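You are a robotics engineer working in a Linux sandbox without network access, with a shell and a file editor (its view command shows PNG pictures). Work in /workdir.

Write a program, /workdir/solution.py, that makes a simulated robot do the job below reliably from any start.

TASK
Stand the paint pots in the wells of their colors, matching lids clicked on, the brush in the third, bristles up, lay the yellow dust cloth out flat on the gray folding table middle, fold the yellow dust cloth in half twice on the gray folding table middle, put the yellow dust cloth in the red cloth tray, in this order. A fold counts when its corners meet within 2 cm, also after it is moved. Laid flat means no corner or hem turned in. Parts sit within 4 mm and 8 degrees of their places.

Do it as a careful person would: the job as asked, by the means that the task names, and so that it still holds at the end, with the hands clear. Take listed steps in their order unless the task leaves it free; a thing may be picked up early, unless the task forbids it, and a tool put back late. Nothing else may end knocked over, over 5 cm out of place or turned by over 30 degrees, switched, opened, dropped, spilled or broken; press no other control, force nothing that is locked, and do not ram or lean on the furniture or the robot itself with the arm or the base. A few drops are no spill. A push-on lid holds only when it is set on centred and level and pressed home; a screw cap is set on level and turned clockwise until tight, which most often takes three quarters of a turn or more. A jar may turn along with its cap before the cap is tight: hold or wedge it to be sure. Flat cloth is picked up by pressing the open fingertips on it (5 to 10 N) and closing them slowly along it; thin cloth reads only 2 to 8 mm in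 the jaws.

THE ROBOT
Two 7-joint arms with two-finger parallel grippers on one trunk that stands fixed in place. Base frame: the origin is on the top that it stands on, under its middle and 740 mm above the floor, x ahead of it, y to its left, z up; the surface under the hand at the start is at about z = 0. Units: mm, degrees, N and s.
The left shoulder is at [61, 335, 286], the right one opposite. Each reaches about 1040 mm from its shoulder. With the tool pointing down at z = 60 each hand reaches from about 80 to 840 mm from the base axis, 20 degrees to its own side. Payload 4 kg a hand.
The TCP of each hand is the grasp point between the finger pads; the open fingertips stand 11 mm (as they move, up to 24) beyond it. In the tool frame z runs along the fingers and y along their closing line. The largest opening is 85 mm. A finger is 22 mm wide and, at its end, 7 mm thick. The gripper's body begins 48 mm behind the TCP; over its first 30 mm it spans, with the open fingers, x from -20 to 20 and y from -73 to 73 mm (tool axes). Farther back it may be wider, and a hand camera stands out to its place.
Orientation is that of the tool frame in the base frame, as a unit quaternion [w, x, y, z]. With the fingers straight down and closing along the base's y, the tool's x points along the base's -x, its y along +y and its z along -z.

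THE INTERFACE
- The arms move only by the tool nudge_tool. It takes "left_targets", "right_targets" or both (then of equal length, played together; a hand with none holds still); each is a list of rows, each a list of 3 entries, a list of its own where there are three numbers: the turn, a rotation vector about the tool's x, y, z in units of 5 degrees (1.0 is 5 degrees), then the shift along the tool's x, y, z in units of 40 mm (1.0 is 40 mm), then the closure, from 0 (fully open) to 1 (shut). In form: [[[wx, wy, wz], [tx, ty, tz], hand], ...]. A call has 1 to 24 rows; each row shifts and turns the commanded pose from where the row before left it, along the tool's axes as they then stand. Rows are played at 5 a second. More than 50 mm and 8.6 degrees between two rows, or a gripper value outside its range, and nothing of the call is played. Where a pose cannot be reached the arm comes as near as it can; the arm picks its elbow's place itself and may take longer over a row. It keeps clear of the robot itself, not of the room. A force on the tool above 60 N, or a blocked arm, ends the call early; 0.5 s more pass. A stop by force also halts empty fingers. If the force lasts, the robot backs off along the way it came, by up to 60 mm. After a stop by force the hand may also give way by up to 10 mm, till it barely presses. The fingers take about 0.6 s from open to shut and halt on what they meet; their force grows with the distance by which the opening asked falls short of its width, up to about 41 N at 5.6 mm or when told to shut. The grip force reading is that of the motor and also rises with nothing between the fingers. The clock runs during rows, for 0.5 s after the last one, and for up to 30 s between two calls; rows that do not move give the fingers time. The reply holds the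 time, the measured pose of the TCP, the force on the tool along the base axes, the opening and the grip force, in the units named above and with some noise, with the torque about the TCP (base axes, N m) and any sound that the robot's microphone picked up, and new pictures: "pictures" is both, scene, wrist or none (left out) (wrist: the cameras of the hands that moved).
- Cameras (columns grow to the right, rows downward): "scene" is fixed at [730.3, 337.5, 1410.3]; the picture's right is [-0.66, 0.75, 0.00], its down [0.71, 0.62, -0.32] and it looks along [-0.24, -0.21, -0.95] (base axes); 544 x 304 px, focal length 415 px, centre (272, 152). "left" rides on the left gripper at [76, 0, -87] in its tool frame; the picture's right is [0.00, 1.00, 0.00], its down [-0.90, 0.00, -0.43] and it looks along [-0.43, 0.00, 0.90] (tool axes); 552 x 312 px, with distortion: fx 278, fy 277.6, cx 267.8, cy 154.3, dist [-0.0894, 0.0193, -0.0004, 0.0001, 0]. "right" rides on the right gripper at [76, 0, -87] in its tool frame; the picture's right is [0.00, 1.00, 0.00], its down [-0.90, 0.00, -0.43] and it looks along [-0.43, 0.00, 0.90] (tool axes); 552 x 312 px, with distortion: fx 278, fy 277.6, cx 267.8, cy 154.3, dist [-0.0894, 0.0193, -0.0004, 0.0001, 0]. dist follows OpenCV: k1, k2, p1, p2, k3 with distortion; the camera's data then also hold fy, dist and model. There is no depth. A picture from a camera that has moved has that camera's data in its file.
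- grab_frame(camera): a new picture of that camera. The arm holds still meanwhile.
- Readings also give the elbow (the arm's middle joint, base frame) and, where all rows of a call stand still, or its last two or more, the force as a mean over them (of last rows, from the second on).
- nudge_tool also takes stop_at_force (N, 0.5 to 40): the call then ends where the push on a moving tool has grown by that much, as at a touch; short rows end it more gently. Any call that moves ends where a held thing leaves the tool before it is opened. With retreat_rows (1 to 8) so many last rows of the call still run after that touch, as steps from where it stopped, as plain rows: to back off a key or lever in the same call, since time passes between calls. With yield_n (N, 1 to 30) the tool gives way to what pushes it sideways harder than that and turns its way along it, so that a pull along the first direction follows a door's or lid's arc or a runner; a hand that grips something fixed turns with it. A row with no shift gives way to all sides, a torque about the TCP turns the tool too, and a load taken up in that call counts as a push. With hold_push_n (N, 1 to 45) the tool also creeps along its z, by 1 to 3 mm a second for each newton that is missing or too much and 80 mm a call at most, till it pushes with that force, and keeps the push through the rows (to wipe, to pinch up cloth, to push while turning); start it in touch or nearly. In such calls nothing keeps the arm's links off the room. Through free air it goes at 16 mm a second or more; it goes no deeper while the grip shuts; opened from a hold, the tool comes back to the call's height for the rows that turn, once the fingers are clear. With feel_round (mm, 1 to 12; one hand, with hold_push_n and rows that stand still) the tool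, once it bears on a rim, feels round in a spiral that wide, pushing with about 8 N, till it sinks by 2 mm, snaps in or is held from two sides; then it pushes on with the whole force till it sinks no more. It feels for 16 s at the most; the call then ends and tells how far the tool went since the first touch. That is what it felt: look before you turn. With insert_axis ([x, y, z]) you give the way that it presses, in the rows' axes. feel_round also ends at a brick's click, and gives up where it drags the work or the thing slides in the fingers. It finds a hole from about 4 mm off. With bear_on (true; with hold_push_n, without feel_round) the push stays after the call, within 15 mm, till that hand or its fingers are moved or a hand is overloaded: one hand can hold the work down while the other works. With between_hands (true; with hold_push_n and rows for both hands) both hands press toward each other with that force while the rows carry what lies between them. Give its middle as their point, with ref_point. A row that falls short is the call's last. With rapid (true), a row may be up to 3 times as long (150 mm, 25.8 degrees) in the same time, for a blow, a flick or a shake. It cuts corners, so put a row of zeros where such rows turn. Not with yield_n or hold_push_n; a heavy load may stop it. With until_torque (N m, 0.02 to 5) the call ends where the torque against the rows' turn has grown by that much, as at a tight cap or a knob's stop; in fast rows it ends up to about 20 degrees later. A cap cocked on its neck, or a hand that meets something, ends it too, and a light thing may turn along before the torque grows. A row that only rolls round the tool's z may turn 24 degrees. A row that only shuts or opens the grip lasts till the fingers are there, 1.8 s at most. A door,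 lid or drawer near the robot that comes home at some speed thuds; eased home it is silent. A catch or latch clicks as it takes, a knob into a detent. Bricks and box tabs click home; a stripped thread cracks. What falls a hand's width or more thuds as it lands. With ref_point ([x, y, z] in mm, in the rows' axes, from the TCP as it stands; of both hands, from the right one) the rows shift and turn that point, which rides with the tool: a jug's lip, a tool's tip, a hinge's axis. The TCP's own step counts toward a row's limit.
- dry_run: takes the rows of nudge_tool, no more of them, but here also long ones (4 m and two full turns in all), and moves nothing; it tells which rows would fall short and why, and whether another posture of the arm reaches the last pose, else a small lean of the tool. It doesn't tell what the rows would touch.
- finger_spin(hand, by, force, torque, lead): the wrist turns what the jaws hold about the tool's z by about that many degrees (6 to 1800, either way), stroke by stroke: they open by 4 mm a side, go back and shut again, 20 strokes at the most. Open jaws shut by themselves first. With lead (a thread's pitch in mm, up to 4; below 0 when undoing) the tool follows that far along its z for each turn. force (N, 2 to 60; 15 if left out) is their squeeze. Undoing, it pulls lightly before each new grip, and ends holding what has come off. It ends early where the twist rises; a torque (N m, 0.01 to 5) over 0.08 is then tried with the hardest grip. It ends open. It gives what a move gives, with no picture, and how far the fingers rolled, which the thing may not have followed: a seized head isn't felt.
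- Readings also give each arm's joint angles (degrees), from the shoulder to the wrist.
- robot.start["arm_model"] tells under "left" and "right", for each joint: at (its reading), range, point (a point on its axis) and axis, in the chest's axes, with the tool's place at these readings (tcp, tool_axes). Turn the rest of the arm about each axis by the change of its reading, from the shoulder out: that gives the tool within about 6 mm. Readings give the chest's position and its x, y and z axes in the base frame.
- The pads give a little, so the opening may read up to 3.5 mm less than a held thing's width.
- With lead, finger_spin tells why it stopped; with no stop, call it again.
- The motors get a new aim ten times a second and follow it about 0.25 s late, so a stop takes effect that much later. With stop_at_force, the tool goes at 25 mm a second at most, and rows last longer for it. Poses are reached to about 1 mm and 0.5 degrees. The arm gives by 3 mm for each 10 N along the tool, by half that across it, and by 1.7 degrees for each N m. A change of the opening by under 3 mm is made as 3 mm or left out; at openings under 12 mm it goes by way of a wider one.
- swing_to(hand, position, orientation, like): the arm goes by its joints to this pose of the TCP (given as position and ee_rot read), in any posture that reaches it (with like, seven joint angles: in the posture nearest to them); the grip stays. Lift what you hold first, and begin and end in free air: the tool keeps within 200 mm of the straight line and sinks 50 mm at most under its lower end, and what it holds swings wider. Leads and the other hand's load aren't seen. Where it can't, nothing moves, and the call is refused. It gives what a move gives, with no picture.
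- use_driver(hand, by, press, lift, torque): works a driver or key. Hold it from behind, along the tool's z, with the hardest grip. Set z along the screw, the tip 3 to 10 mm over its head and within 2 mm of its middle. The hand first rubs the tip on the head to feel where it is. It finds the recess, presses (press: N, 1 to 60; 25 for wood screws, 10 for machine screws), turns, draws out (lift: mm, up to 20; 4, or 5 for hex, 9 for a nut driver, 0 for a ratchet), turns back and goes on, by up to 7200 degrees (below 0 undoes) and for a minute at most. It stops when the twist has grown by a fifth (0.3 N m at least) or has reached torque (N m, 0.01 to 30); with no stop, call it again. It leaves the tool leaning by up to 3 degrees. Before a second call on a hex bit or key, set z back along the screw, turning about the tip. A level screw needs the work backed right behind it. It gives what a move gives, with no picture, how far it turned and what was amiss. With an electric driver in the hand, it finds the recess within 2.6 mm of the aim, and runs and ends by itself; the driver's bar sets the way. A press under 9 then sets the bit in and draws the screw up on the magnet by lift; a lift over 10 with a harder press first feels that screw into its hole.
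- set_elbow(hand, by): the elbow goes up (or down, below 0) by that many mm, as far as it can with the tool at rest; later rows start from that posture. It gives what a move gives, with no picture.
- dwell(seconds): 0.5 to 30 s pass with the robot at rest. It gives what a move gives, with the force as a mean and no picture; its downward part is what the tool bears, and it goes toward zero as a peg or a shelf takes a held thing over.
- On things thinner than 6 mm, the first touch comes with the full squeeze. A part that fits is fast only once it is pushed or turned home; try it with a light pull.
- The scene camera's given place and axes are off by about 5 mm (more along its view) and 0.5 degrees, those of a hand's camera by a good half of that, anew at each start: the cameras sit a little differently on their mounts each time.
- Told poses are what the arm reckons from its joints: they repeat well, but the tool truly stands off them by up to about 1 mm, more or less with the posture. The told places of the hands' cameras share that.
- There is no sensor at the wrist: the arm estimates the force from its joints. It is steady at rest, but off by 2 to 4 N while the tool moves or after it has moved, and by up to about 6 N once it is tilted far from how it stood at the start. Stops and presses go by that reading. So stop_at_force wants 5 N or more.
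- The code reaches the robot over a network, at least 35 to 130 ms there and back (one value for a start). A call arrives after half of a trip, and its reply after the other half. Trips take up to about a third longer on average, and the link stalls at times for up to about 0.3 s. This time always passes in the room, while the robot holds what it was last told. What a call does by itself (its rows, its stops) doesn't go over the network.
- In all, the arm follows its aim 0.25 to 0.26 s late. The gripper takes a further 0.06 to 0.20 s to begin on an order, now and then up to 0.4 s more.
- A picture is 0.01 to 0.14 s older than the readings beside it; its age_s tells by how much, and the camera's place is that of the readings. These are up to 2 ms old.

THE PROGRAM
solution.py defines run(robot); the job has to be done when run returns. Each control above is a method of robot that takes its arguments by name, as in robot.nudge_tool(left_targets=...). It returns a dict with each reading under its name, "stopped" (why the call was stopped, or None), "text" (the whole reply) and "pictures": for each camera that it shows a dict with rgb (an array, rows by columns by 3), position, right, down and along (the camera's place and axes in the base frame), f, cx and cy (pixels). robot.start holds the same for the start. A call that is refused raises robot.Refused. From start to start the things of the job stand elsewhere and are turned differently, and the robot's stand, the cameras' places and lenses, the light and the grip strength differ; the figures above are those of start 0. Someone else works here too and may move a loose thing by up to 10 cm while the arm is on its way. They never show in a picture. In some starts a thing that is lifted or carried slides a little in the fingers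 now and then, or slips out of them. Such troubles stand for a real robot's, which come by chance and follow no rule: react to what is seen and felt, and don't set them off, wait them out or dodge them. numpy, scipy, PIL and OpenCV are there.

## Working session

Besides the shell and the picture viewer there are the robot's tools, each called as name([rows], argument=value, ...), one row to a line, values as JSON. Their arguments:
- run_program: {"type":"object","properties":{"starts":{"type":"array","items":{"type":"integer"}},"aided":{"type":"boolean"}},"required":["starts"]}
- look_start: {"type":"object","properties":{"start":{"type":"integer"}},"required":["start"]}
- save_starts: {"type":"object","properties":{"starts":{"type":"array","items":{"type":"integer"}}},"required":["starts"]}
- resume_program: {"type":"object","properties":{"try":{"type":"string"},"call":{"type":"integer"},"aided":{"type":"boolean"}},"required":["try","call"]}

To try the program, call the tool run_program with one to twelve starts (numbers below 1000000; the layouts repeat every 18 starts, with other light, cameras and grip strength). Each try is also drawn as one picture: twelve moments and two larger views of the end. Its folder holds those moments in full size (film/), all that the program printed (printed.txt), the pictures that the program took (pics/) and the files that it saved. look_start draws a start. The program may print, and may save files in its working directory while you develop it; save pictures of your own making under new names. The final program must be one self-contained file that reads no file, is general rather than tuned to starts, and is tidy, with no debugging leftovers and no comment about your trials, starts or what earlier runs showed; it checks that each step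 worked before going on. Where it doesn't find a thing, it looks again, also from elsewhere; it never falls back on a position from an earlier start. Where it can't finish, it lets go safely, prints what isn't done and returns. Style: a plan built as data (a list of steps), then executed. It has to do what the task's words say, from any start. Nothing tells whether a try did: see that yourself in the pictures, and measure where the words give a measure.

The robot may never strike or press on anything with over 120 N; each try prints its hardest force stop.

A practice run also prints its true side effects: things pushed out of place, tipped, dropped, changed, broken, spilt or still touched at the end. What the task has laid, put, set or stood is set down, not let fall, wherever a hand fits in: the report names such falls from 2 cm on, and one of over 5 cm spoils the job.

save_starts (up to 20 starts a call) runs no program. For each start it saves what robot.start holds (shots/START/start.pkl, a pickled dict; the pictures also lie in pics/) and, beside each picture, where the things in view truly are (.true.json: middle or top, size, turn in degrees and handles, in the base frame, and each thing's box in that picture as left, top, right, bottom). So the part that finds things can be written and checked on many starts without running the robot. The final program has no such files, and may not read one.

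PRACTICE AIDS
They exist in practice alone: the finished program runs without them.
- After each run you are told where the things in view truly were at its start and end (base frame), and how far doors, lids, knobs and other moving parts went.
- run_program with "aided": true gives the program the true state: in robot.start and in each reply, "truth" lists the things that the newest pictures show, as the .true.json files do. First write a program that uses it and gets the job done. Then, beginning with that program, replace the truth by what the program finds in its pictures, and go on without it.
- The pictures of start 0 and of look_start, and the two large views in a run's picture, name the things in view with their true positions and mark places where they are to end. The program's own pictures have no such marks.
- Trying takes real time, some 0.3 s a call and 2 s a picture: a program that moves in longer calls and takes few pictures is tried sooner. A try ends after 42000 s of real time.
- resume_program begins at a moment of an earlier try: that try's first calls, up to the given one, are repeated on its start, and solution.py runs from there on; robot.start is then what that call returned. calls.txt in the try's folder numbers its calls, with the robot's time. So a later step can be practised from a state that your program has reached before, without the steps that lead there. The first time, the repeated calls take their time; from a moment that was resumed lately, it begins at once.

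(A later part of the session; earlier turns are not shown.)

```bash
cd /workdir; cat src/e_parts.py src/f_cloth.py src/dev.py
```

```text
# ---------------------------------------------------------------- handling pots, lids and the brush

@dataclasses.dataclass(eq=False)
class Part:
    name: str
    width: float
    height: float
    grip: float                 # how high above its underside the fingertips take it
    xy: np.ndarray = None
    foot: float = 0.0

    @property
    def block(self):
        return block(self.xy, self.xy, self.width / 2, self.foot + self.height)

    def held_at(self, xy, foot, yaw, lean, room=0.0):
        """The hand's pose when the part stands so in its fingers, which are open by some room."""
        p = tip_pose(xy, foot + self.grip + 11 * math.sin(math.radians(abs(lean))), yaw, heading(yaw) * lean, self.width)
        return moved(p, heading(yaw) * math.tan(math.radians(lean)) * min(12.0, (self.height - self.grip) / 2),
                     opening=min(FULL_OPEN, self.width + room))


class PartHandler:
    """The left hand's work with things that stand."""

    def __init__(self, body):
        self.body, self.hand = body, body.left

    def holds(self, part, goal, rim, row, others):
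        """The cheapest way to hold a part from where it stands to the goal: its two headings and its lean."""
        hand, leans = self.hand, (0, -7, 7, -14, 14, -22, 22, -30, 30)
        picks = hand.outward(part.xy) + np.arange(-135, 136, 15)
        places = np.array([yaw + turn for yaw in hand.yaws(goal, row) for turn in (0, -20, 20)])
        costs = []
        for xy, foot, rise, yaws, room in ((part.xy, part.foot, 110, picks, 26), (goal, rim - 10, 45, places, 14)):
            lows = [part.held_at(xy, foot, yaw, lean, room) for lean in leans for yaw in yaws]
            ways = np.array([[moved(low, dz=rise), moved(low, dz=25), low] for low in lows])
            costs.append(Rehearsal(hand, ways, [self.body.table] + others, steps=1).cost.reshape(len(leans), -1))
        total = costs[0][:, :, None] + costs[1][:, None] + (np.array(leans)[:, None, None] / 7) ** 2 \
            + ((picks[:, None] - places) / 120) ** 2 + ((picks[:, None] - hand.aim[3]) / 150) ** 2 \
            + (wrap(places - row, 180) / 25) ** 2
        lean, pick, place = np.unravel_index(np.argmin(total), total.shape)
        if total.min() >= FORBIDDEN:
            raise Trouble(f"no way to hold the {part.name}")
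        return picks[pick], places[place], leans[lean]

    def carry(self, part, hover, foot, others):
        """Takes the held part, low and round the other things, to a pose in which its underside is this high."""
        start, ways, extra = self.hand.aim, [], []
        side = np.r_[unit(across(hover - start)), np.zeros(5)]
        for low in (16, 36, 70, 108):
            for bow in (0, -50, 50, -100, 100, -160, 160):
                keys = start + np.outer([0, 0, 0.35, 0.7, 1, 1], hover - start) + np.outer([0, 0, bow, bow, 0, 0], side)
                keys[1:5, 2] = hover[2] - foot + np.array([low, low, max(low, foot), max(low, foot)])
                ways.append(keys), extra.append(low / 30 + abs(bow) / 80)
        ways = np.array(ways)
        steps = (ways[:, 1:-1, None] + np.diff(ways[:, 1:], axis=1)[:, :, None] * np.linspace(0, 1, 9)[:, None])
        steps = steps.reshape(len(ways), -1, 7)
        others = np.array(others)
        room = np.maximum(plan_gap(steps, others) - part.width / 2, (steps[..., 2:3] - hover[2] + foot - others[:, 5]) * 2)
        cost = Rehearsal(self.hand, ways, [self.body.table, *others], True, leaving=True).cost + extra \
            + 3 * squeeze(room.min((1, 2)), 6, 20)
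        way = ways[np.argmin(cost) if cost.min() < FORBIDDEN else -7]
        return self.body.play(Path(self.hand).to(way[1], speed=90).through([way[2:]], 130).wait(1))


# ---------------------------------------------------------------- handling the cloth
# Every move with the cloth is of one kind: pinch it, let it hang, glide it onto the table and let go.
# Held by two corners it spreads out. Held by the ends of its middle line it falls in half, corner on corner.

CLOTH = np.array([330.0, 270.0])
MIDDLE_SIZE = 400.0
ROBOT_BLOCKS = [block((0, 0), (0, 0), 50, 60), block((0, 0), (42, 0), 32, 110),
                block((61, 335), (61, 335), 54, 300), block((61, -335), (61, -335), 54, 300)]


@dataclasses.dataclass
class Grip:
    """A place to pinch: the fingers close along the heading, give or take the play in degrees."""
    xy: np.ndarray
    heading: float
    opening: float
    play: float = 0.0
    height: float = 2.0
    doubt: float = 0.0
    roll: float = None          # a scoop: the finger ahead stands still, the other comes to it and ends so far rolled
    upright: float = 12.0       # the lean that costs one

    @property
    def held(self):
        return self.xy + heading(self.heading) * self.opening / 2 * (self.roll is not None)

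    def stroke(self, low, opening):
        """The pose at this opening of a scoop that began in the pose low."""
        ahead = heading(self.heading)
        level = math.degrees(math.asin(min(0.45, self.height / (opening + 7))))
        roll = level + max(0.0, self.roll - 25) * (1 - opening / self.opening) ** 2
        c, s = heading(roll)
        z = max(self.height, (opening + 7) * s) - s * opening / 2
        side = across(ahead)
        return tip_pose(self.held - ahead * c * opening / 2, z, low[3], side * (low[4:6] @ side) + ahead * roll, opening)


@dataclasses.dataclass
class Hold:
    """How the cloth hangs from its grips, and how it is to lie behind them when it has landed."""
    grips: list
    span: float                 # between the hands when the cloth is taut
    drop: float                 # from the fingertips down to the hem
    lead: float                 # of the cloth beyond the hands, ahead and to the sides
    body: float = None          # held by an edge: the heading from it into the cloth
    after: object = None        # from the corners of the landed cloth to the holds that may come next
    release: tuple = (10.0, 0.0)
    flip: bool = False
    width: float = None
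    bias: float = 0.0           # so much more cloth goes to the half that lands below
    profile: np.ndarray = None  # distances ahead and heights of the fingertips as they lay it down
    lies: tuple = None          # how far it reaches behind the hands and ahead of them in the end

    def __post_init__(self):
        self.width = self.width or self.span + 2 * self.lead
        self.profile = glide(self.drop) if self.profile is None else self.profile
        self.lies = self.lies or (self.drop, self.lead)


def rectangle(centre, course, length, width):
    return np.asarray(centre) + spun(np.array([[1, 1], [1, -1], [-1, -1], [-1, 1]]) * [length / 2, width / 2], course)


def glide(drop):
    """Distances ahead and heights of the fingertips that lay a hanging cloth out behind them, hem first."""
    return np.array([(0, drop + 18), (70, drop - 22), (drop / 2 + 58, drop / 2), (drop + 14, 32), (drop + 36, 0)])


class ClothHandler:
    def __init__(self, body, middle):
        self.body = body
        self.middle = middle

    @staticmethod
    def pinch_ways(hand, grip):
        """The ways down onto a grip, with their costs."""
        ways, costs = [], []
        for turn in (0.0, -grip.play, grip.play)[:3 if grip.play else 1]:
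            for yaw in hand.yaws(grip.xy, grip.heading + 90 + turn):
                for lean in (0, -4, 4, -10, 10, -20, 20):
                    low = tip_pose(grip.xy + heading(yaw) * lean * 0.4, grip.height + abs(lean) * 0.17, yaw,
                                   heading(yaw) * lean, grip.opening)
                    if grip.roll is not None:
                        low = moved(grip.stroke(low, grip.opening), dz=abs(lean) * 0.17)
                    ways.append([moved(low, dz=SAFE_HEIGHT), moved(low, dz=40), low])
                    costs.append((turn / 30) ** 2 + (lean / grip.upright) ** 2)
        return np.array(ways), np.array(costs)

    def pinches(self, grips, keep=3):
        """The cheapest ways to take the grips, no two of them alike in their wrists' turns: (cost, {hand: (grip, way)})."""
        found = []
        for hands in itertools.permutations(self.body.hands, len(grips)):
            options = [self.pinch_ways(hand, grip) for hand, grip in zip(hands, grips)]
            trials = [Rehearsal(hand, ways, self.body.blocks(), steps=1) for hand, (ways, _) in zip(hands, options)]
            costs = [trial.cost + extra for trial, (_, extra) in zip(trials, options)]
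            picks = np.array(list(itertools.product(*[np.argsort(cost)[:10] for cost in costs])))
            total = sum(cost[pick] for cost, pick in zip(costs, picks.T))
            if len(hands) == 2:
                gaps = gap_between(trials[0].balls[picks[:, 0]], COARSE_RADII, trials[1].balls[picks[:, 1]], COARSE_RADII)
                total = total + 2 * squeeze(gaps.min(1), 10, 45)
            seen = []
            for i in np.argsort(total):
                ways = [trial.ways[pick] for trial, pick in zip(trials, picks[i])]
                yaws = np.array([way[0, 3] for way in ways])
                if total[i] < FORBIDDEN and all(abs(yaws - other).max() > 90 for other in seen):
                    seen.append(yaws)
                    found.append((float(total[i]), dict(zip(hands, zip(grips, ways)))))
        return sorted(found, key=lambda option: option[0])[:keep]

    def outside(self, corners):
        """The share of a rectangle that lies outside the table's middle."""
        u, v = (share.reshape(-1, 1) for share in np.meshgrid(*[np.linspace(0.03, 0.97, 12)] * 2))
        points = corners[..., :1, :] + u * (corners[..., 1:2, :] - corners[..., :1, :]) \
            + v * (corners[..., 3:, :] - corners[..., :1, :])
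        return np.clip((abs(points - self.middle).max(-1) - MIDDLE_SIZE / 2) / 24 + 0.5, 0, 1).mean(-1)

    def landings(self, hold):
        """Places to land the cloth on: rows of cost, the hands' last x and y, and their course; and the cloth's corners."""
        length, width, run = sum(hold.lies), hold.width, hold.profile[:, 0] - hold.profile[-1, 0]
        shifts = np.array([(x, y) for x in range(-40, 161, 20) for y in range(-120, 121, 30)], float)
        blocks = np.array(ROBOT_BLOCKS + self.body.things())
        swept = np.array([(u, v) for u in np.linspace(run[0], run.max() + 15, 9) for v in np.linspace(-0.5, 0.5, 9) * width])
        rows, corners = [], []
        for course in range(-180, 180, 15):
            centres = self.middle + shifts
            ends = centres + heading(course) * (length / 2 - hold.lies[1])
            shapes = centres[:, None] + rectangle((0, 0), course, length, width)
            room = plan_gap(ends[:, None] + spun(swept, course), blocks).min((1, 2))
            cost = 25 * self.outside(shapes) + (shifts ** 2).sum(1) / 130 ** 2 + 2 * squeeze(room, 4, 25)
            best = np.argsort(cost)[[0, 1, 2, 4, 7, 11, 17, 25]]
            rows.append(np.c_[cost[best], ends[best], np.full(len(best), course)]), corners.append(shapes[best])
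        rows, corners = np.vstack(rows), np.vstack(corners)
        return rows[rows[:, 0] < FORBIDDEN], corners[rows[:, 0] < FORBIDDEN]

    @staticmethod
    def flights(hold, taken, ends, courses, profile):
        """For each landing, each hand's keys from the pinch to the end of the glide, and how far the cloth turns."""
        places = np.array([grip.held for grip, _ in taken.values()])
        centre = places.mean(0)
        line = bearing(places[0] - places[-1]) if len(places) == 2 else hold.body + 90
        if hold.body is None:
            turns = wrap(courses - line - 90, 180)
        else:
            ahead = line + 90 + 180 * (abs(wrap(line + 90 - hold.body)) < 90)
            turns = wrap(courses - ahead - 180 * hold.flip)
        ahead_of = np.array([heading(course) for course in courses])
        high = hold.drop + 45
        flights = {}
        for (hand, (grip, way)), side in zip(taken.items(), (1, -1) if len(places) == 2 else (0,)):
            half = np.array([[heading(line + turn * share) * side for share in (0, 0, 0.33, 0.67, 1) + (1,) * len(profile)]
                             for turn in turns])
            keys = np.zeros(half.shape[:2] + (7,))
            start = ends - ahead_of * profile[-1, 0]
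            keys[:, :5, :2] = centre + (start - centre)[:, None] * np.array([0, 0, 0.33, 0.67, 1])[:, None]
            keys[:, 5:, :2] = start[:, None] + ahead_of[:, None] * profile[:, :1]
            keys[:, :, :2] += half * hold.span / 2
            keys[:, 0, :2] = grip.held
            keys[:, :, 2] = np.r_[min(110.0, hold.drop / 2), [high] * 4, profile[:-1, 1], profile[-1, 1] + hold.release[0]]
            twist = 0.0
            if hold.body is not None and side and grip.roll is None:
                inward = bearing(-heading(line) * side - heading(ahead))
                twist = wrap(inward - grip.heading)
                twist -= hold.flip * side * wrap(line - ahead)
            keys[:, :, 3] = way[-1, 3] + turns[:, None] * np.r_[0, 0, 0.33, 0.67, [1] * (1 + len(profile))] \
                + twist * np.r_[0, 0.5, [1] * (3 + len(profile))]
            flights[hand] = keys
        wishes = ahead_of[:, None] * hold.release[1] * np.r_[[0] * (2 + len(profile)), 0.4, 0.9, 1][:, None]
        leans = easy_leans({hand: keys[:, :, :3].reshape(-1, 3) for hand, keys in flights.items()}, wishes.reshape(-1, 2))
        for hand, (_, way) in taken.items():
            keys = flights[hand]
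            keys[:, :, 4:6] = leans[hand].reshape(wishes.shape)
            keys[:, 0, 4:6] = (keys[:, 0, 4:6] + way[-1, 4:6]) / 2
            flights[hand] = np.concatenate([np.tile(way[-1], (len(turns), 1, 1)), by_tips(keys)], 1)
            flights[hand][:, :2, :2] -= np.array([heading(angle) for angle in courses - turns])[:, None] * hold.bias
        return flights, turns

    def plan(self, hold, landings=None):
        """The best pinch and flight for a hold: (cost, the pinch, each hand's keys, the landed cloth's corners)."""
        rows, shapes = self.landings(hold) if landings is None else landings
        profile = hold.profile
        found, near = [], []
        for cost, taken in self.pinches(hold.grips):
            flights, turns = self.flights(hold, taken, rows[:, 1:3], rows[:, 3], profile)
            total = cost + rows[:, 0] + (turns / 120) ** 2
            easy = np.ones(len(rows), bool)
            for hand, keys in flights.items():
                azimuth = np.degrees(np.arctan2(*(keys[:, :, 1::-1] - hand.model.shoulder[1::-1]).transpose(2, 0, 1)))
                easy &= abs(keys[:, :, 3] - azimuth).max(1) < 185
            picks = np.flatnonzero(easy)[np.argsort(total[easy])[:48]]
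            if len(picks):
                rated = total[picks] + self.body.rate({hand: keys[picks] for hand, keys in flights.items()})
                found += [(value, taken, {hand: keys[i] for hand, keys in flights.items()}, shapes[i])
                          for value, i in zip(rated, picks) if value < FORBIDDEN]
                near += [(value, total[i], taken, {hand: keys[i] for hand, keys in flights.items()}, shapes[i])
                         for value, i in zip(rated, picks)]
        if not found:
            for _, cost, taken, flights, shape in sorted(near, key=lambda option: option[0])[:3]:
                value, flights = self.body.polish(flights, np.r_[[0.02] * (len(profile) + 4), 0.1, 0.3])
                found += [(cost + value, taken, flights, shape)] * bool(cost + value < FORBIDDEN)
        best, tried = None, []
        for value, *rest in sorted(found, key=lambda option: option[0]):
            if len(tried) == 16 or best and value >= best[0] - 0.3:
                break
            if any(abs(rest[2] - shape).max() < 45 for shape in tried):
                continue
            tried.append(rest[2])
            if hold.after:
                value += min(FORBIDDEN / 2, hold.after(rest[2]))
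            if not best or value < best[0]:
                best = (value, *rest)
        return best

    def ease(self, grips):
        """The cost of taking these grips."""
        return min([FORBIDDEN] + [cost for cost, _ in self.pinches(grips, 1)])

    def pinch(self, taken, flights, watch=lambda stage: None):
        body, hands = self.body, list(taken)
        grips = [grip for grip, _ in taken.values()]
        low = [flights[hand][0] for hand in hands]
        body.travel({hand: moved(p, dz=SAFE_HEIGHT) for hand, p in zip(hands, low)})
        body.play(Path(*hands).to(*[moved(p, dz=14) for p in low]).to(*[moved(p, dz=1) for p in low], rows=2))
        body.play(Path(*hands).wait(4), hold_push_n=7)
        watch("a")
        path = Path(*hands)
        if grips[0].roll is None:
            path.grip(14, 2)
        else:
            for opening in np.arange(grips[0].opening - 3.5, 6, -3.5):
                path.to(*[grip.stroke(p, opening) + moved(hand.aim - p, opening=0) for hand, grip, p in zip(hands, grips, low)])
        body.play(path.grip(0), hold_push_n=7)
        watch("b")
        body.play(Path(*hands).up(25, speed=60))
        watch("c")

    def fly(self, flights):
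        hands, keys = list(flights), [k[1:] for k in flights.values()]
        path = Path(*hands).through([k[:1] for k in keys], 130).through([k[1:6] for k in keys], 190).wait(4)
        return self.body.play(path) or self.body.play(
            Path(*hands).through([k[6:8] for k in keys], 150).through([k[8:] for k in keys], 90))

    def let_go(self, hands, opening):
        self.body.play(Path(*hands).grip(opening, 2).wait(2).up(40, speed=110).up(70))

# ---------------------------------------------------------------- DEV
import pickle, time, os
np.set_printoptions(precision=1, suppress=True, linewidth=200)
_play, _swing = Body.play, Body.swing
START = int(os.getcwd().split('start')[-1].split('_')[0]) if 'start' in os.getcwd().split('/')[-1] else -1
def log(*a):
    with open('log.txt', 'a') as f: print(*a, file=f)
def _state(self, h, want):
    log('    ', h.side[0], ' '.join(f'{v:.1f}' for v in h.pose), '| err', ' '.join(f'{v:.1f}' for v in (h.pose - want)[:4]), '| F', ' '.join(f'{v:.1f}' for v in h.force), '| q', *np.degrees(h.joints).round().astype(int))
def _text(self):
    extra = [l for l in self.reply['text'].split('\n') if not l.startswith(('left', 'right', 'chest', 'clock', 'stopped', 'stops so'))]
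    if extra: log('     TEXT', extra)
def _logged(self, path, **o):
    t = time.time(); want = dict(zip(path.hands, path.ends()))
    r = _play(self, path, **o)
    log(f"[{self.reply['clock']:.1f}] rows {len(path.rows[path.hands[0]])-1} real {time.time()-t:.0f} {o or ''} {(r or '')[:110]}")
    for h in path.hands: _state(self, h, want[h])
    _text(self)
    return r
def _swung(self, hand, goal):
    t = time.time(); r = _swing(self, hand, goal)
    log(f"[{self.reply['clock']:.1f}] SWING real {time.time()-t:.0f} {r or ''}"); _state(self, hand, goal); _text(self)
    return r
_elbow = Body.right_elbow
def _elbowed(self, hand):
    q = hand.joints.copy(); t = self.reply['clock']; _elbow(self, hand)
    if t != self.reply['clock']: log(f"[{self.reply['clock']:.1f}] ELBOW from", np.degrees(q).round()); _state(self, hand, hand.aim); _text(self)
Body.play, Body.swing, Body.right_elbow = _logged, _swung, _elbowed
SHOTS = []
def truth(body, camera='scene', tag=''):
    r = body.robot.grab_frame(camera=camera)
    T = {t['name']: t for t in r.get('truth', [])}
    SHOTS.append(dict(tag=tag, camera=camera, pic=r['pictures'][camera], truth=T, opening={h.side: h.opening for h in body.hands}))
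    pickle.dump(SHOTS, open('shots.pkl', 'wb'))
    c = T.get('yellow dust cloth')
    if c: log('CLOTH', tag, np.array(c['own_corners']).astype(int).tolist(), 'open', c['lies_open'], 'top', c['top_z'])
    return T
def corners(body, camera='scene', tag=''):
    return np.array(truth(body, camera, tag)['yellow dust cloth']['own_corners'])
```

```bash
cd /workdir; cat src/x6.py; cat build.sh
```

```text
def tray_blocks(t):
    P = rectangle(t['centre'][:2], t['yaw'], 220, 190)
    return [block(P[i], P[i - 1], 3, 30) for i in range(4)]
def fold_hold(Q, i, opening, inset, height=2, upright=12, **kw):
    Q = np.roll(Q, -i, 0); a, b = (Q[0] + Q[1]) / 2, (Q[2] + Q[3]) / 2; u = unit(b - a)
    length = (apart(Q[0], Q[1]) + apart(Q[2], Q[3])) / 2
    return Hold([Grip(a + u * inset, bearing(u) + 90, opening, height=height, upright=upright), Grip(b - u * inset, bearing(u) + 90, opening, height=height, upright=upright)],
                apart(a, b) - 2 * inset - 2, length / 2 - opening / 2, inset, **kw)
def longside(Q): return int(apart(Q[1], Q[2]) > apart(Q[0], Q[1]))
def corner_hold(C, i, j, side, other, opening, **kw):
    c = C.mean(0); grips = [Grip(C[k] + unit(unit(C[k-1] - C[k]) + unit(C[(k+1) % 4] - C[k])) * opening / 2, bearing(unit(C[k-1] - C[k]) + unit(C[(k+1) % 4] - C[k])), opening, 20) for k in (i, j)]
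    lead = opening / 2 * 0.707
    return Hold(grips, side - 2 * lead - 2, other - lead - opening / 4, lead, bearing(c - (C[i] + C[j]) / 2), **kw)
def edge_grips(Q, d, inset, height, roll=25):
    u = unit(Q[1] - Q[0]); e = across(u); e *= np.sign((Q.mean(0) - Q[0]) @ e); op = d + 10
    return [Grip(p + e * (d - op / 2), bearing(e), op, 0, height, roll=roll, upright=6) for p in (Q[0] + u * inset, Q[1] - u * inset)]
def s_hold(Q, d, z):
    g = edge_grips(Q, d, 14, 2.5); D = 270 - d; h = 22
    return Hold(g, apart(g[0].xy, g[1].xy) - 1, D, 14, g[0].heading, flip=True, release=(z, 0), lies=(d, 135 - d),
                profile=np.array([(0, D + 18), (70, D - 22), (D / 2 + 58, D / 2), (D + 2, 64), (h + 130, 76), (h + d + 42, 60), (h + d + 12, 38), (h + d, 0)]))

def rigid(b, T, mid, tray):
    L = b.left; P = PartHandler(b); hc = mid + (400, 34)
    parts = {n: Part(n, w, h, g, np.array(T[n]['centre'][:2])) for n, w, h, g in (('green paint pot', 44, 50, 24), ('cream paint pot', 44, 50, 24), ('green pot lid', 51, 13, 2.5), ('cream pot lid', 51, 13, 2.5), ('stubby touch-up brush', 21, 92, 40))}
    fixed = tray_blocks(tray) + [block(hc + (-58, 0), hc + (58, 0), 48, 22)]
    heap = [block(*[T['yellow dust cloth']['centre'][:2]] * 2, 110, 55)]
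    b.things = lambda: fixed + [p.block for p in parts.values()]
    def shot(tag):
        t = truth(b, 'left', tag); SHOTS[-1]['pose'] = L.pose.copy()
        for n, p in parts.items():
            if n in t: p.xy = np.array(t[n]['centre'][:2])
        return t
    b.travel({L: view_pose((500, 260), 450, 0), b.right: b.rest_pose(b.right)}); shot('survey')
    b.travel({L: view_pose((540, 150), 400, 0)}); shot('survey')
    for yaw, tilt, h in ((-100, 20, 230), (-10, 25, 220), (80, 20, 230), (10, 5, 220)):
        b.travel({L: view_pose(hc, h, yaw, tilt)}); shot('holder')
    for n, dx, rim, floor in (('green paint pot', -5, 22, 4), ('cream paint pot', 61, 22, 4), ('green pot lid', -5, 54, 44), ('cream pot lid', 61, 54, 44), ('stubby touch-up brush', -65, 22, 4)):
        p = parts[n]; goal = hc + (dx, -8.2); log('PART', n)
        for attempt in range(3):
            others = fixed + heap + [q.block for q in parts.values() if q is not p and apart(q.xy, goal) > 10]
            pick, place, lean = P.holds(p, goal, rim, 0, others); log('HOLD', pick, place, lean)
            was = p.xy.copy(); low = p.held_at(p.xy, 0, pick, lean, 85)
            b.travel({L: moved(low, dz=max(105, p.height + 35) - p.grip)}); shot('hover ' + n)
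            if apart(was, p.xy) < 10: break
        low = p.held_at(p.xy, 0, pick, lean, 26)
        b.play(Path(L).to(moved(low, dz=p.height - p.grip + 14))); shot('near ' + n)
        b.play(Path(L).to(low, speed=70).wait(1)); shot('around ' + n)
        b.play(Path(L).grip(p.width - (7 if 'lid' in n else 3.5), 2).wait(2)); shot('grip ' + n)
        hover = moved(p.held_at(goal, rim + 12, place, lean), opening=L.aim[6])
        P.carry(p, hover, rim + 12, others); t = shot('held ' + n); log('TRUE', t.get(n))
        b.play(Path(L).to(moved(hover, dz=floor - rim - 15), speed=25), stop_at_force=6)
        foot = lambda: L.pose[2] - hover[2] + rim + 12
        log('FOOT', n, round(foot(), 1))
        if foot() > (52.5 if 'lid' in n else floor + 8):
            b.play(Path(L).wait(3), hold_push_n=10, feel_round=5); log('FOOT felt', round(foot(), 1))
        if 'lid' in n:
            for f in (20, 32, 45):
                b.heard = ''; b.play(Path(L).wait(8), hold_push_n=f); log('FOOT push', f, round(foot(), 1), 'click' in b.heard)
                if 'click' in b.heard: break
            b.play(Path(L).to(moved(L.pose, opening=L.aim[6]), rows=2))
        shot('set ' + n)
        b.play(Path(L).grip(p.width + 14, 2).wait(1).up(max(60, p.height - p.grip + 20), speed=120)); t = shot('left ' + n); log('TRUE', t.get(n)); p.foot = floor

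def run(robot):
    b = Body(robot); L, R = b.hands
    T = {t['name']: t for t in robot.start['truth']}
    C = np.array(T['yellow dust cloth']['own_corners'])[:, :2]
    mid = np.array(T['pot holder']['centre'][:2]) - (400, 34); tray = T['red cloth tray']; tc = np.array(tray['centre'][:2])
    edge = mid[1] + 450; b.table = table_top(edge)
    V = [12, 28, 48, 46, 84, 64, 120, 138, 156, 174, 192, 210].index(START)
    d2, zrel, end, style = (44, 52)[V % 2], (14, 24)[V // 2 % 2], -1 if V % 3 == 2 else 1, V // 6
    depth, th, thr = (24, 32)[V % 2 ^ V // 2 % 2], (65, 80)[V // 3 % 2], (25, 38)[V // 2 % 2 ^ V // 6]
    log('VARIANT d', d2, 'z', zrel, 'end', end, 'style', style, 'depth', depth, 'th', th, thr)
    rigid(b, T, mid, tray)
    b.things = lambda: tray_blocks(tray) + [block(mid + (395, 26), mid + (461, 26), 27, 60), block(mid + (335, 26), mid + (335, 26), 12, 97), block(mid + (345, 34), mid + (455, 34), 45, 22)]
    H = ClothHandler(b, mid)
    def see(hand, tag):
        for cam in (hand.side, 'scene', b.other(hand).side):
            c = truth(b, cam, tag).get('yellow dust cloth')
            if c: see.C = np.array(c['own_corners']); return np.array(c['own_corners'])[:, :2], np.array(c['corners'])[:, :2]
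    def look(tag, at, hand=L, yaw=None, h=330):
        yaw = (50 if hand is L else -20) if yaw is None else yaw
        b.travel({hand: view_pose(at + heading(yaw) * -30, h, yaw), b.other(hand): b.rest_pose(b.other(hand))})
        return see(hand, tag)
    def do(hold, tag, opening=44, **kw):
        p = H.plan(hold, **kw)
        if not p: log('NO PLAN', tag); return None
        cost, taken, flights, shape = p
        log('PLAN', tag, round(cost, 1), 'cpu', 0, shape.round().tolist(), 'out', H.outside(shape).round(2), {h.side: w[-1].round().tolist() for h, (g, w) in taken.items()})
        H.pinch(taken, flights); log('GRIP', tag, [h.opening for h in taken]); H.fly(flights); H.let_go(list(taken), opening)
        return shape
    def result(tag, f):
        C = see.C; D = (C - C.mean(0))[:, :2]
        log('RES', tag, 'spread', round(max(np.linalg.norm(p - q) for p in C for q in C)), 'along', (D @ f).round(), 'side', (D @ across(f)).round(), 'z', C[:, 2])
    f1 = lambda Q: fold_hold(Q, longside(Q), 40, 12, release=(18, -35), bias=2)
    b.travel({L: b.rest_pose(L), R: b.rest_pose(R)}); C, Q = see(L, 'heap')
    def only(hold, centres, courses):
        length, width = sum(hold.lies), hold.width
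        return (np.array([(0, *(np.array(c) + heading(a) * (length / 2 - hold.lies[1])), a) for c in centres for a in courses]), np.array([rectangle(c, a, length, width) for c in centres for a in courses]))
    hold = corner_hold(C, 3, 2, 270, 330, 40, release=(18, 0), after=lambda Q: H.ease(f1(Q).grips))
    rows, shapes = H.landings(hold); k = abs(wrap(rows[:, 3], 180)) < 50
    shape = do(hold, 'drape1', landings=(rows[k], shapes[k]))
    C, Q = see(L, 'flat1')
    if V in (0, 5):
        at = C[3] + unit(C.mean(0) - C[3]) * 22; low = tip_pose(at, 3, 0)
        b.travel({R: moved(low, dz=60)}); b.play(Path(R).to(low, speed=100)); b.play(Path(R).wait(12), hold_push_n=15); b.play(Path(R).up(130)); C, Q = see(R, 'pressed')
    u = unit(C[3] + C[2] - C[0] - C[1]); F = np.array([C[0], C[1], C[1] + u * 329, C[0] + u * 329])
    if min(apart(C[0], C[3]), apart(C[1], C[2])) < 300: F = np.array([C[3] - u * 325, C[2] - u * 325, C[2] + u * 4, C[3] + u * 4])
    shape = do(f1(F), 'fold1', landings=only(f1(F), [(290, 30), (290, 70)], [0]))
    if shape is None: return
    C, Q = see(L, 'fold1'); log('RES fold1', (C[3] - C[0]).round(), (C[2] - C[1]).round())
    K = sorted([(C[0] + C[3]) / 2, (C[1] + C[2]) / 2], key=lambda p: -end * p[1]); w = unit(across(K[1] - K[0])); w *= np.sign((Q.mean(0) - K[0]) @ w)
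    far = [0, 3] if apart(C[0], K[1]) < 50 else [1, 2]
    wide = min(166, ((Q - K[0]) @ w).max()); S = np.array([K[0], K[0] + w * wide, K[1] + w * wide, K[1]])
    for attempt in range(2):
        hold = s_hold(S, d2, zrel); rows, shapes = H.landings(hold); k = abs(wrap(rows[:, 3] - hold.body)) < 40
        p = H.plan(hold, (rows[k], shapes[k]))
        if not p: log('NO PLAN fold2'); return
        cost, taken, fl, shape = p; hands = list(taken); e = unit(shape[0] - shape[3])
        log('PLAN', 'fold2', round(cost, 1), 'cpu', 0, shape.round().tolist(), 'e', e, {h.side: k[-1].round().tolist() for h, k in fl.items()})
        H.pinch(taken, fl); log('GRIP fold2', [h.opening for h in hands]); [truth(b, h.side, 'fold2c') for h in hands]
        if attempt or min(h.opening for h in hands) > 4 or isinstance(robot.start, dict) and 'Fake' in str(type(robot)): break
        p = Path(*hands).to(*[moved(tip_pose(g.held, 7, fl[h][0, 3], h.aim[4:6], 0)) for h, (g, _) in taken.items()], speed=60)
        b.play(p.to(*[moved(fl[h][0], dz=5) for h in hands], rows=5).up(60)); see(L, 'back'); d2 += 8
    part = lambda i, j: [fl[h][i:j] for h in hands]
    b.play(Path(*hands).through(part(1, 2), 130).through(part(2, 7), 190).wait(4))
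    b.play(Path(*hands).through(part(7, 10), 140).wait(1).through(part(10, 11), 110).wait(1))
    C, Q = see(L, 'fold2l'); truth(b, 'right', 'fold2l')
    corner = [h for h in hands if taken[h][0] is hold.grips[0]][0]; inward = unit(tip_of(fl[b.other(corner)][-1]) - tip_of(fl[corner][-1]))[:2]
    fix = C[far].mean(0) + e * d2 + inward * 14 - tip_of(fl[corner][-1])[:2]; log('FIX', fix @ e, fix @ inward, (C[far[0]] - C[far[1]]))
    fix = np.clip(fix, -25, 25)
    for h in hands: fl[h][11:, :2] += fix
    b.play(Path(*hands).through(part(11, 13), 100).through(part(13, 14), 60).wait(1)); [truth(b, h.side, 'fold2h') for h in hands]
    b.play(Path(*hands).to(*[moved(h.aim, -e * 27, opening=58) for h in hands], rows=4).wait(2)); [truth(b, h.side, 'fold2o') for h in hands]
    b.play(Path(*hands).up(40, speed=110).up(70))
    C, Q = look('fold2', shape.mean(0)); result('fold2', -e)
    # to the edge
    def stack(C, Q):
        S = np.median(C, 0); i = int(np.argmin([apart(q, S) for q in Q])); K = Q[i - 2]
        return S, unit(S - K), np.sign(across(S - K) @ (Q[i - 1] - Q[i - 3])) * np.sign(apart(Q[i], Q[i - 1]) - apart(Q[i], Q[i - 3]))
    S, g, chir = stack(C, Q); phi = 120; turn = wrap(phi - bearing(g))
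    goal = np.array([400, edge + depth * .866 + 13]); back, op = ((104, 80), (70, 56))[style]
    ways = []
    for yaw in L.yaws(S, bearing(g) + 90 * (1 - style)):
        for bow in (0, 50, 100):
            for lean in (0, -8, 8):
                p0, p1 = S - g * back, goal - heading(phi) * back
                ways.append([tip_pose(p0 + (p1 - p0) * f + (bow * k, 0), z, yaw + turn * t, heading(yaw + turn * t) * lean, op) for f, k, t, z in ((0, 0, 0, 130), (0, 0, 0, 7), (.3, .8, .45, 7), (.65, 1, .9, 7), (1, 0, 1, 7))] + [np.full(7, bow / 50 + abs(lean) / 4)])
    ways = np.array(ways); cost = b.rate({L: ways[:, :-1]}) + ways[:, -1, 0]; way = ways[np.argmin(cost), :-1]; log('PLAN drag', round(cost.min(), 1), 'cpu', 0, rectangle(goal - heading(phi) * 106, phi + 39, 165, 135).round().tolist(), turn, way[1])
    b.travel({L: way[0]}); b.play(Path(L).to(moved(way[1], dz=22)).to(way[1], speed=50)); b.play(Path(L).wait(5), hold_push_n=9)
    p = Path(L).through([way[2:] + (L.aim - way[1]) * np.eye(7)[2]], 90); R_ = p.rows[L]
    for i in range(0, len(R_) - 1, 24):
        q = Path(L); q.rows[L] += [r + (L.aim - R_[i]) * np.eye(7)[2] for r in R_[i + 1:i + 25]]; b.play(q, hold_push_n=9); truth(b, 'left', 'drag')
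    b.play(Path(L).up(30, speed=80).up(70))
    C, Q = look('edge', goal - heading(phi) * 50, L, 30, 250); result('edge', heading(phi))
    S, g, _ = stack(C, Q); log('EDGE over', S[1] - edge, 'bearing', bearing(g)); phi = bearing(g)
    at = S - g * depth; short = edge + 11 * abs(g[0]) + 4 - at[1]
    if short > 0: at = at + g * short / g[1]
    D = 213 - apart(at, S); options = []
    for k in range(4):
        a = tray['yaw'] + 90 * k; course = phi + wrap(a + chir * 39.3 - phi); f = heading(course); slack = np.array([(214, 184), (184, 214)][k % 2]) - (165, 135); end_ = tc + f * (D - 106.5) - spun((slack / 2 - np.minimum(20, slack / 2)) * np.sign(spun(f, -a)), a)
        for side in (-90, 90):
            for la, tr in itertools.product((20, 32, 44), (thr, 25, 16)):
                prof = [(10, D + 125, la), (10, D + 50, la), (42, D + 2, la), (D / 2 + 52, D / 2 + 4, (la + tr) / 2), (D + 18, 38, tr), (D + 36, 12, tr)]
                keys = [tip_pose(at, 4, phi + side, -g * th), tip_pose(at - g * 5, 50, phi + side, -g * (th - 15)), tip_pose(at - g * 50, 160, phi + side, -g * 40), tip_pose(at - g * 110, D + 125, phi + side, -g * 20)]
                keys += [tip_pose(end_ + f * (x - D - 36), z, course + side, -f * l) for x, z, l in prof]
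                options.append((keys, f, abs(la - 30) / 20 + (thr - tr) / 2, rectangle(tc, a, 165, 135)))
    cost = b.rate({L: np.array([o[0] for o in options])}) + [o[2] for o in options]; keys, f, _, shape = options[np.argmin(cost)]; keys = np.array(keys)
    log('PLAN tray', round(cost.min(), 1), 'cpu', 0, shape.round().tolist(), keys[0], keys[-1])
    log('PLAN parts', 0, [{k: round(float(v[0])) for k, v in Rehearsal(L, [o[0]], b.blocks()).parts.items() if v[0] > 1} for o in options[::3]]) if 'Fake' in str(type(robot)) and cost.min() > 50 else 0
    if cost.min() > 400: return
    near = moved(keys[0], g * 55, opening=70)
    b.travel({L: moved(near, dz=135)}); b.play(Path(L).to(near)); truth(b, 'left', 'traya')
    b.play(Path(L).to(moved(keys[0], opening=70), speed=70).wait(1)); truth(b, 'left', 'trayb')
    b.play(Path(L).grip(14, 4).grip(0).wait(2)); log('GRIP tray', L.opening); truth(b, 'left', 'trayc')
    b.play(Path(L).through([keys[1:3]], 110).through([keys[3:5]], 190).through([keys[5:6]], 120).wait(5)); truth(b, 'right', 'hang'); truth(b, 'scene', 'hang')
    b.play(Path(L).through([keys[6:8]], 130).through([keys[8:]], 80).wait(1)); log('GRIP tray', L.opening); truth(b, 'left', 'trayh')
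    A = axes_of(L.aim); up = A[:, 1] * np.sign(A[2, 1]); p = moved(L.aim, opening=32); p[:3] += up * 14
    b.play(Path(L).to(p, rows=3).wait(2)); truth(b, 'left', 'trayo')
    p = p.copy(); p[:3] -= A[:, 2] * 45
    b.play(Path(L).to(p, speed=70).up(90))
    truth(b, 'left', 'trayl')
    C, Q = look('tray', tc, R); result('tray', f)
#!/bin/bash
# usage: build.sh [extra files...]
cd /workdir; cat src/[a-z]_*.py "$@" > solution.py; python3 -c "import ast;ast.parse(open('solution.py').read())"
```

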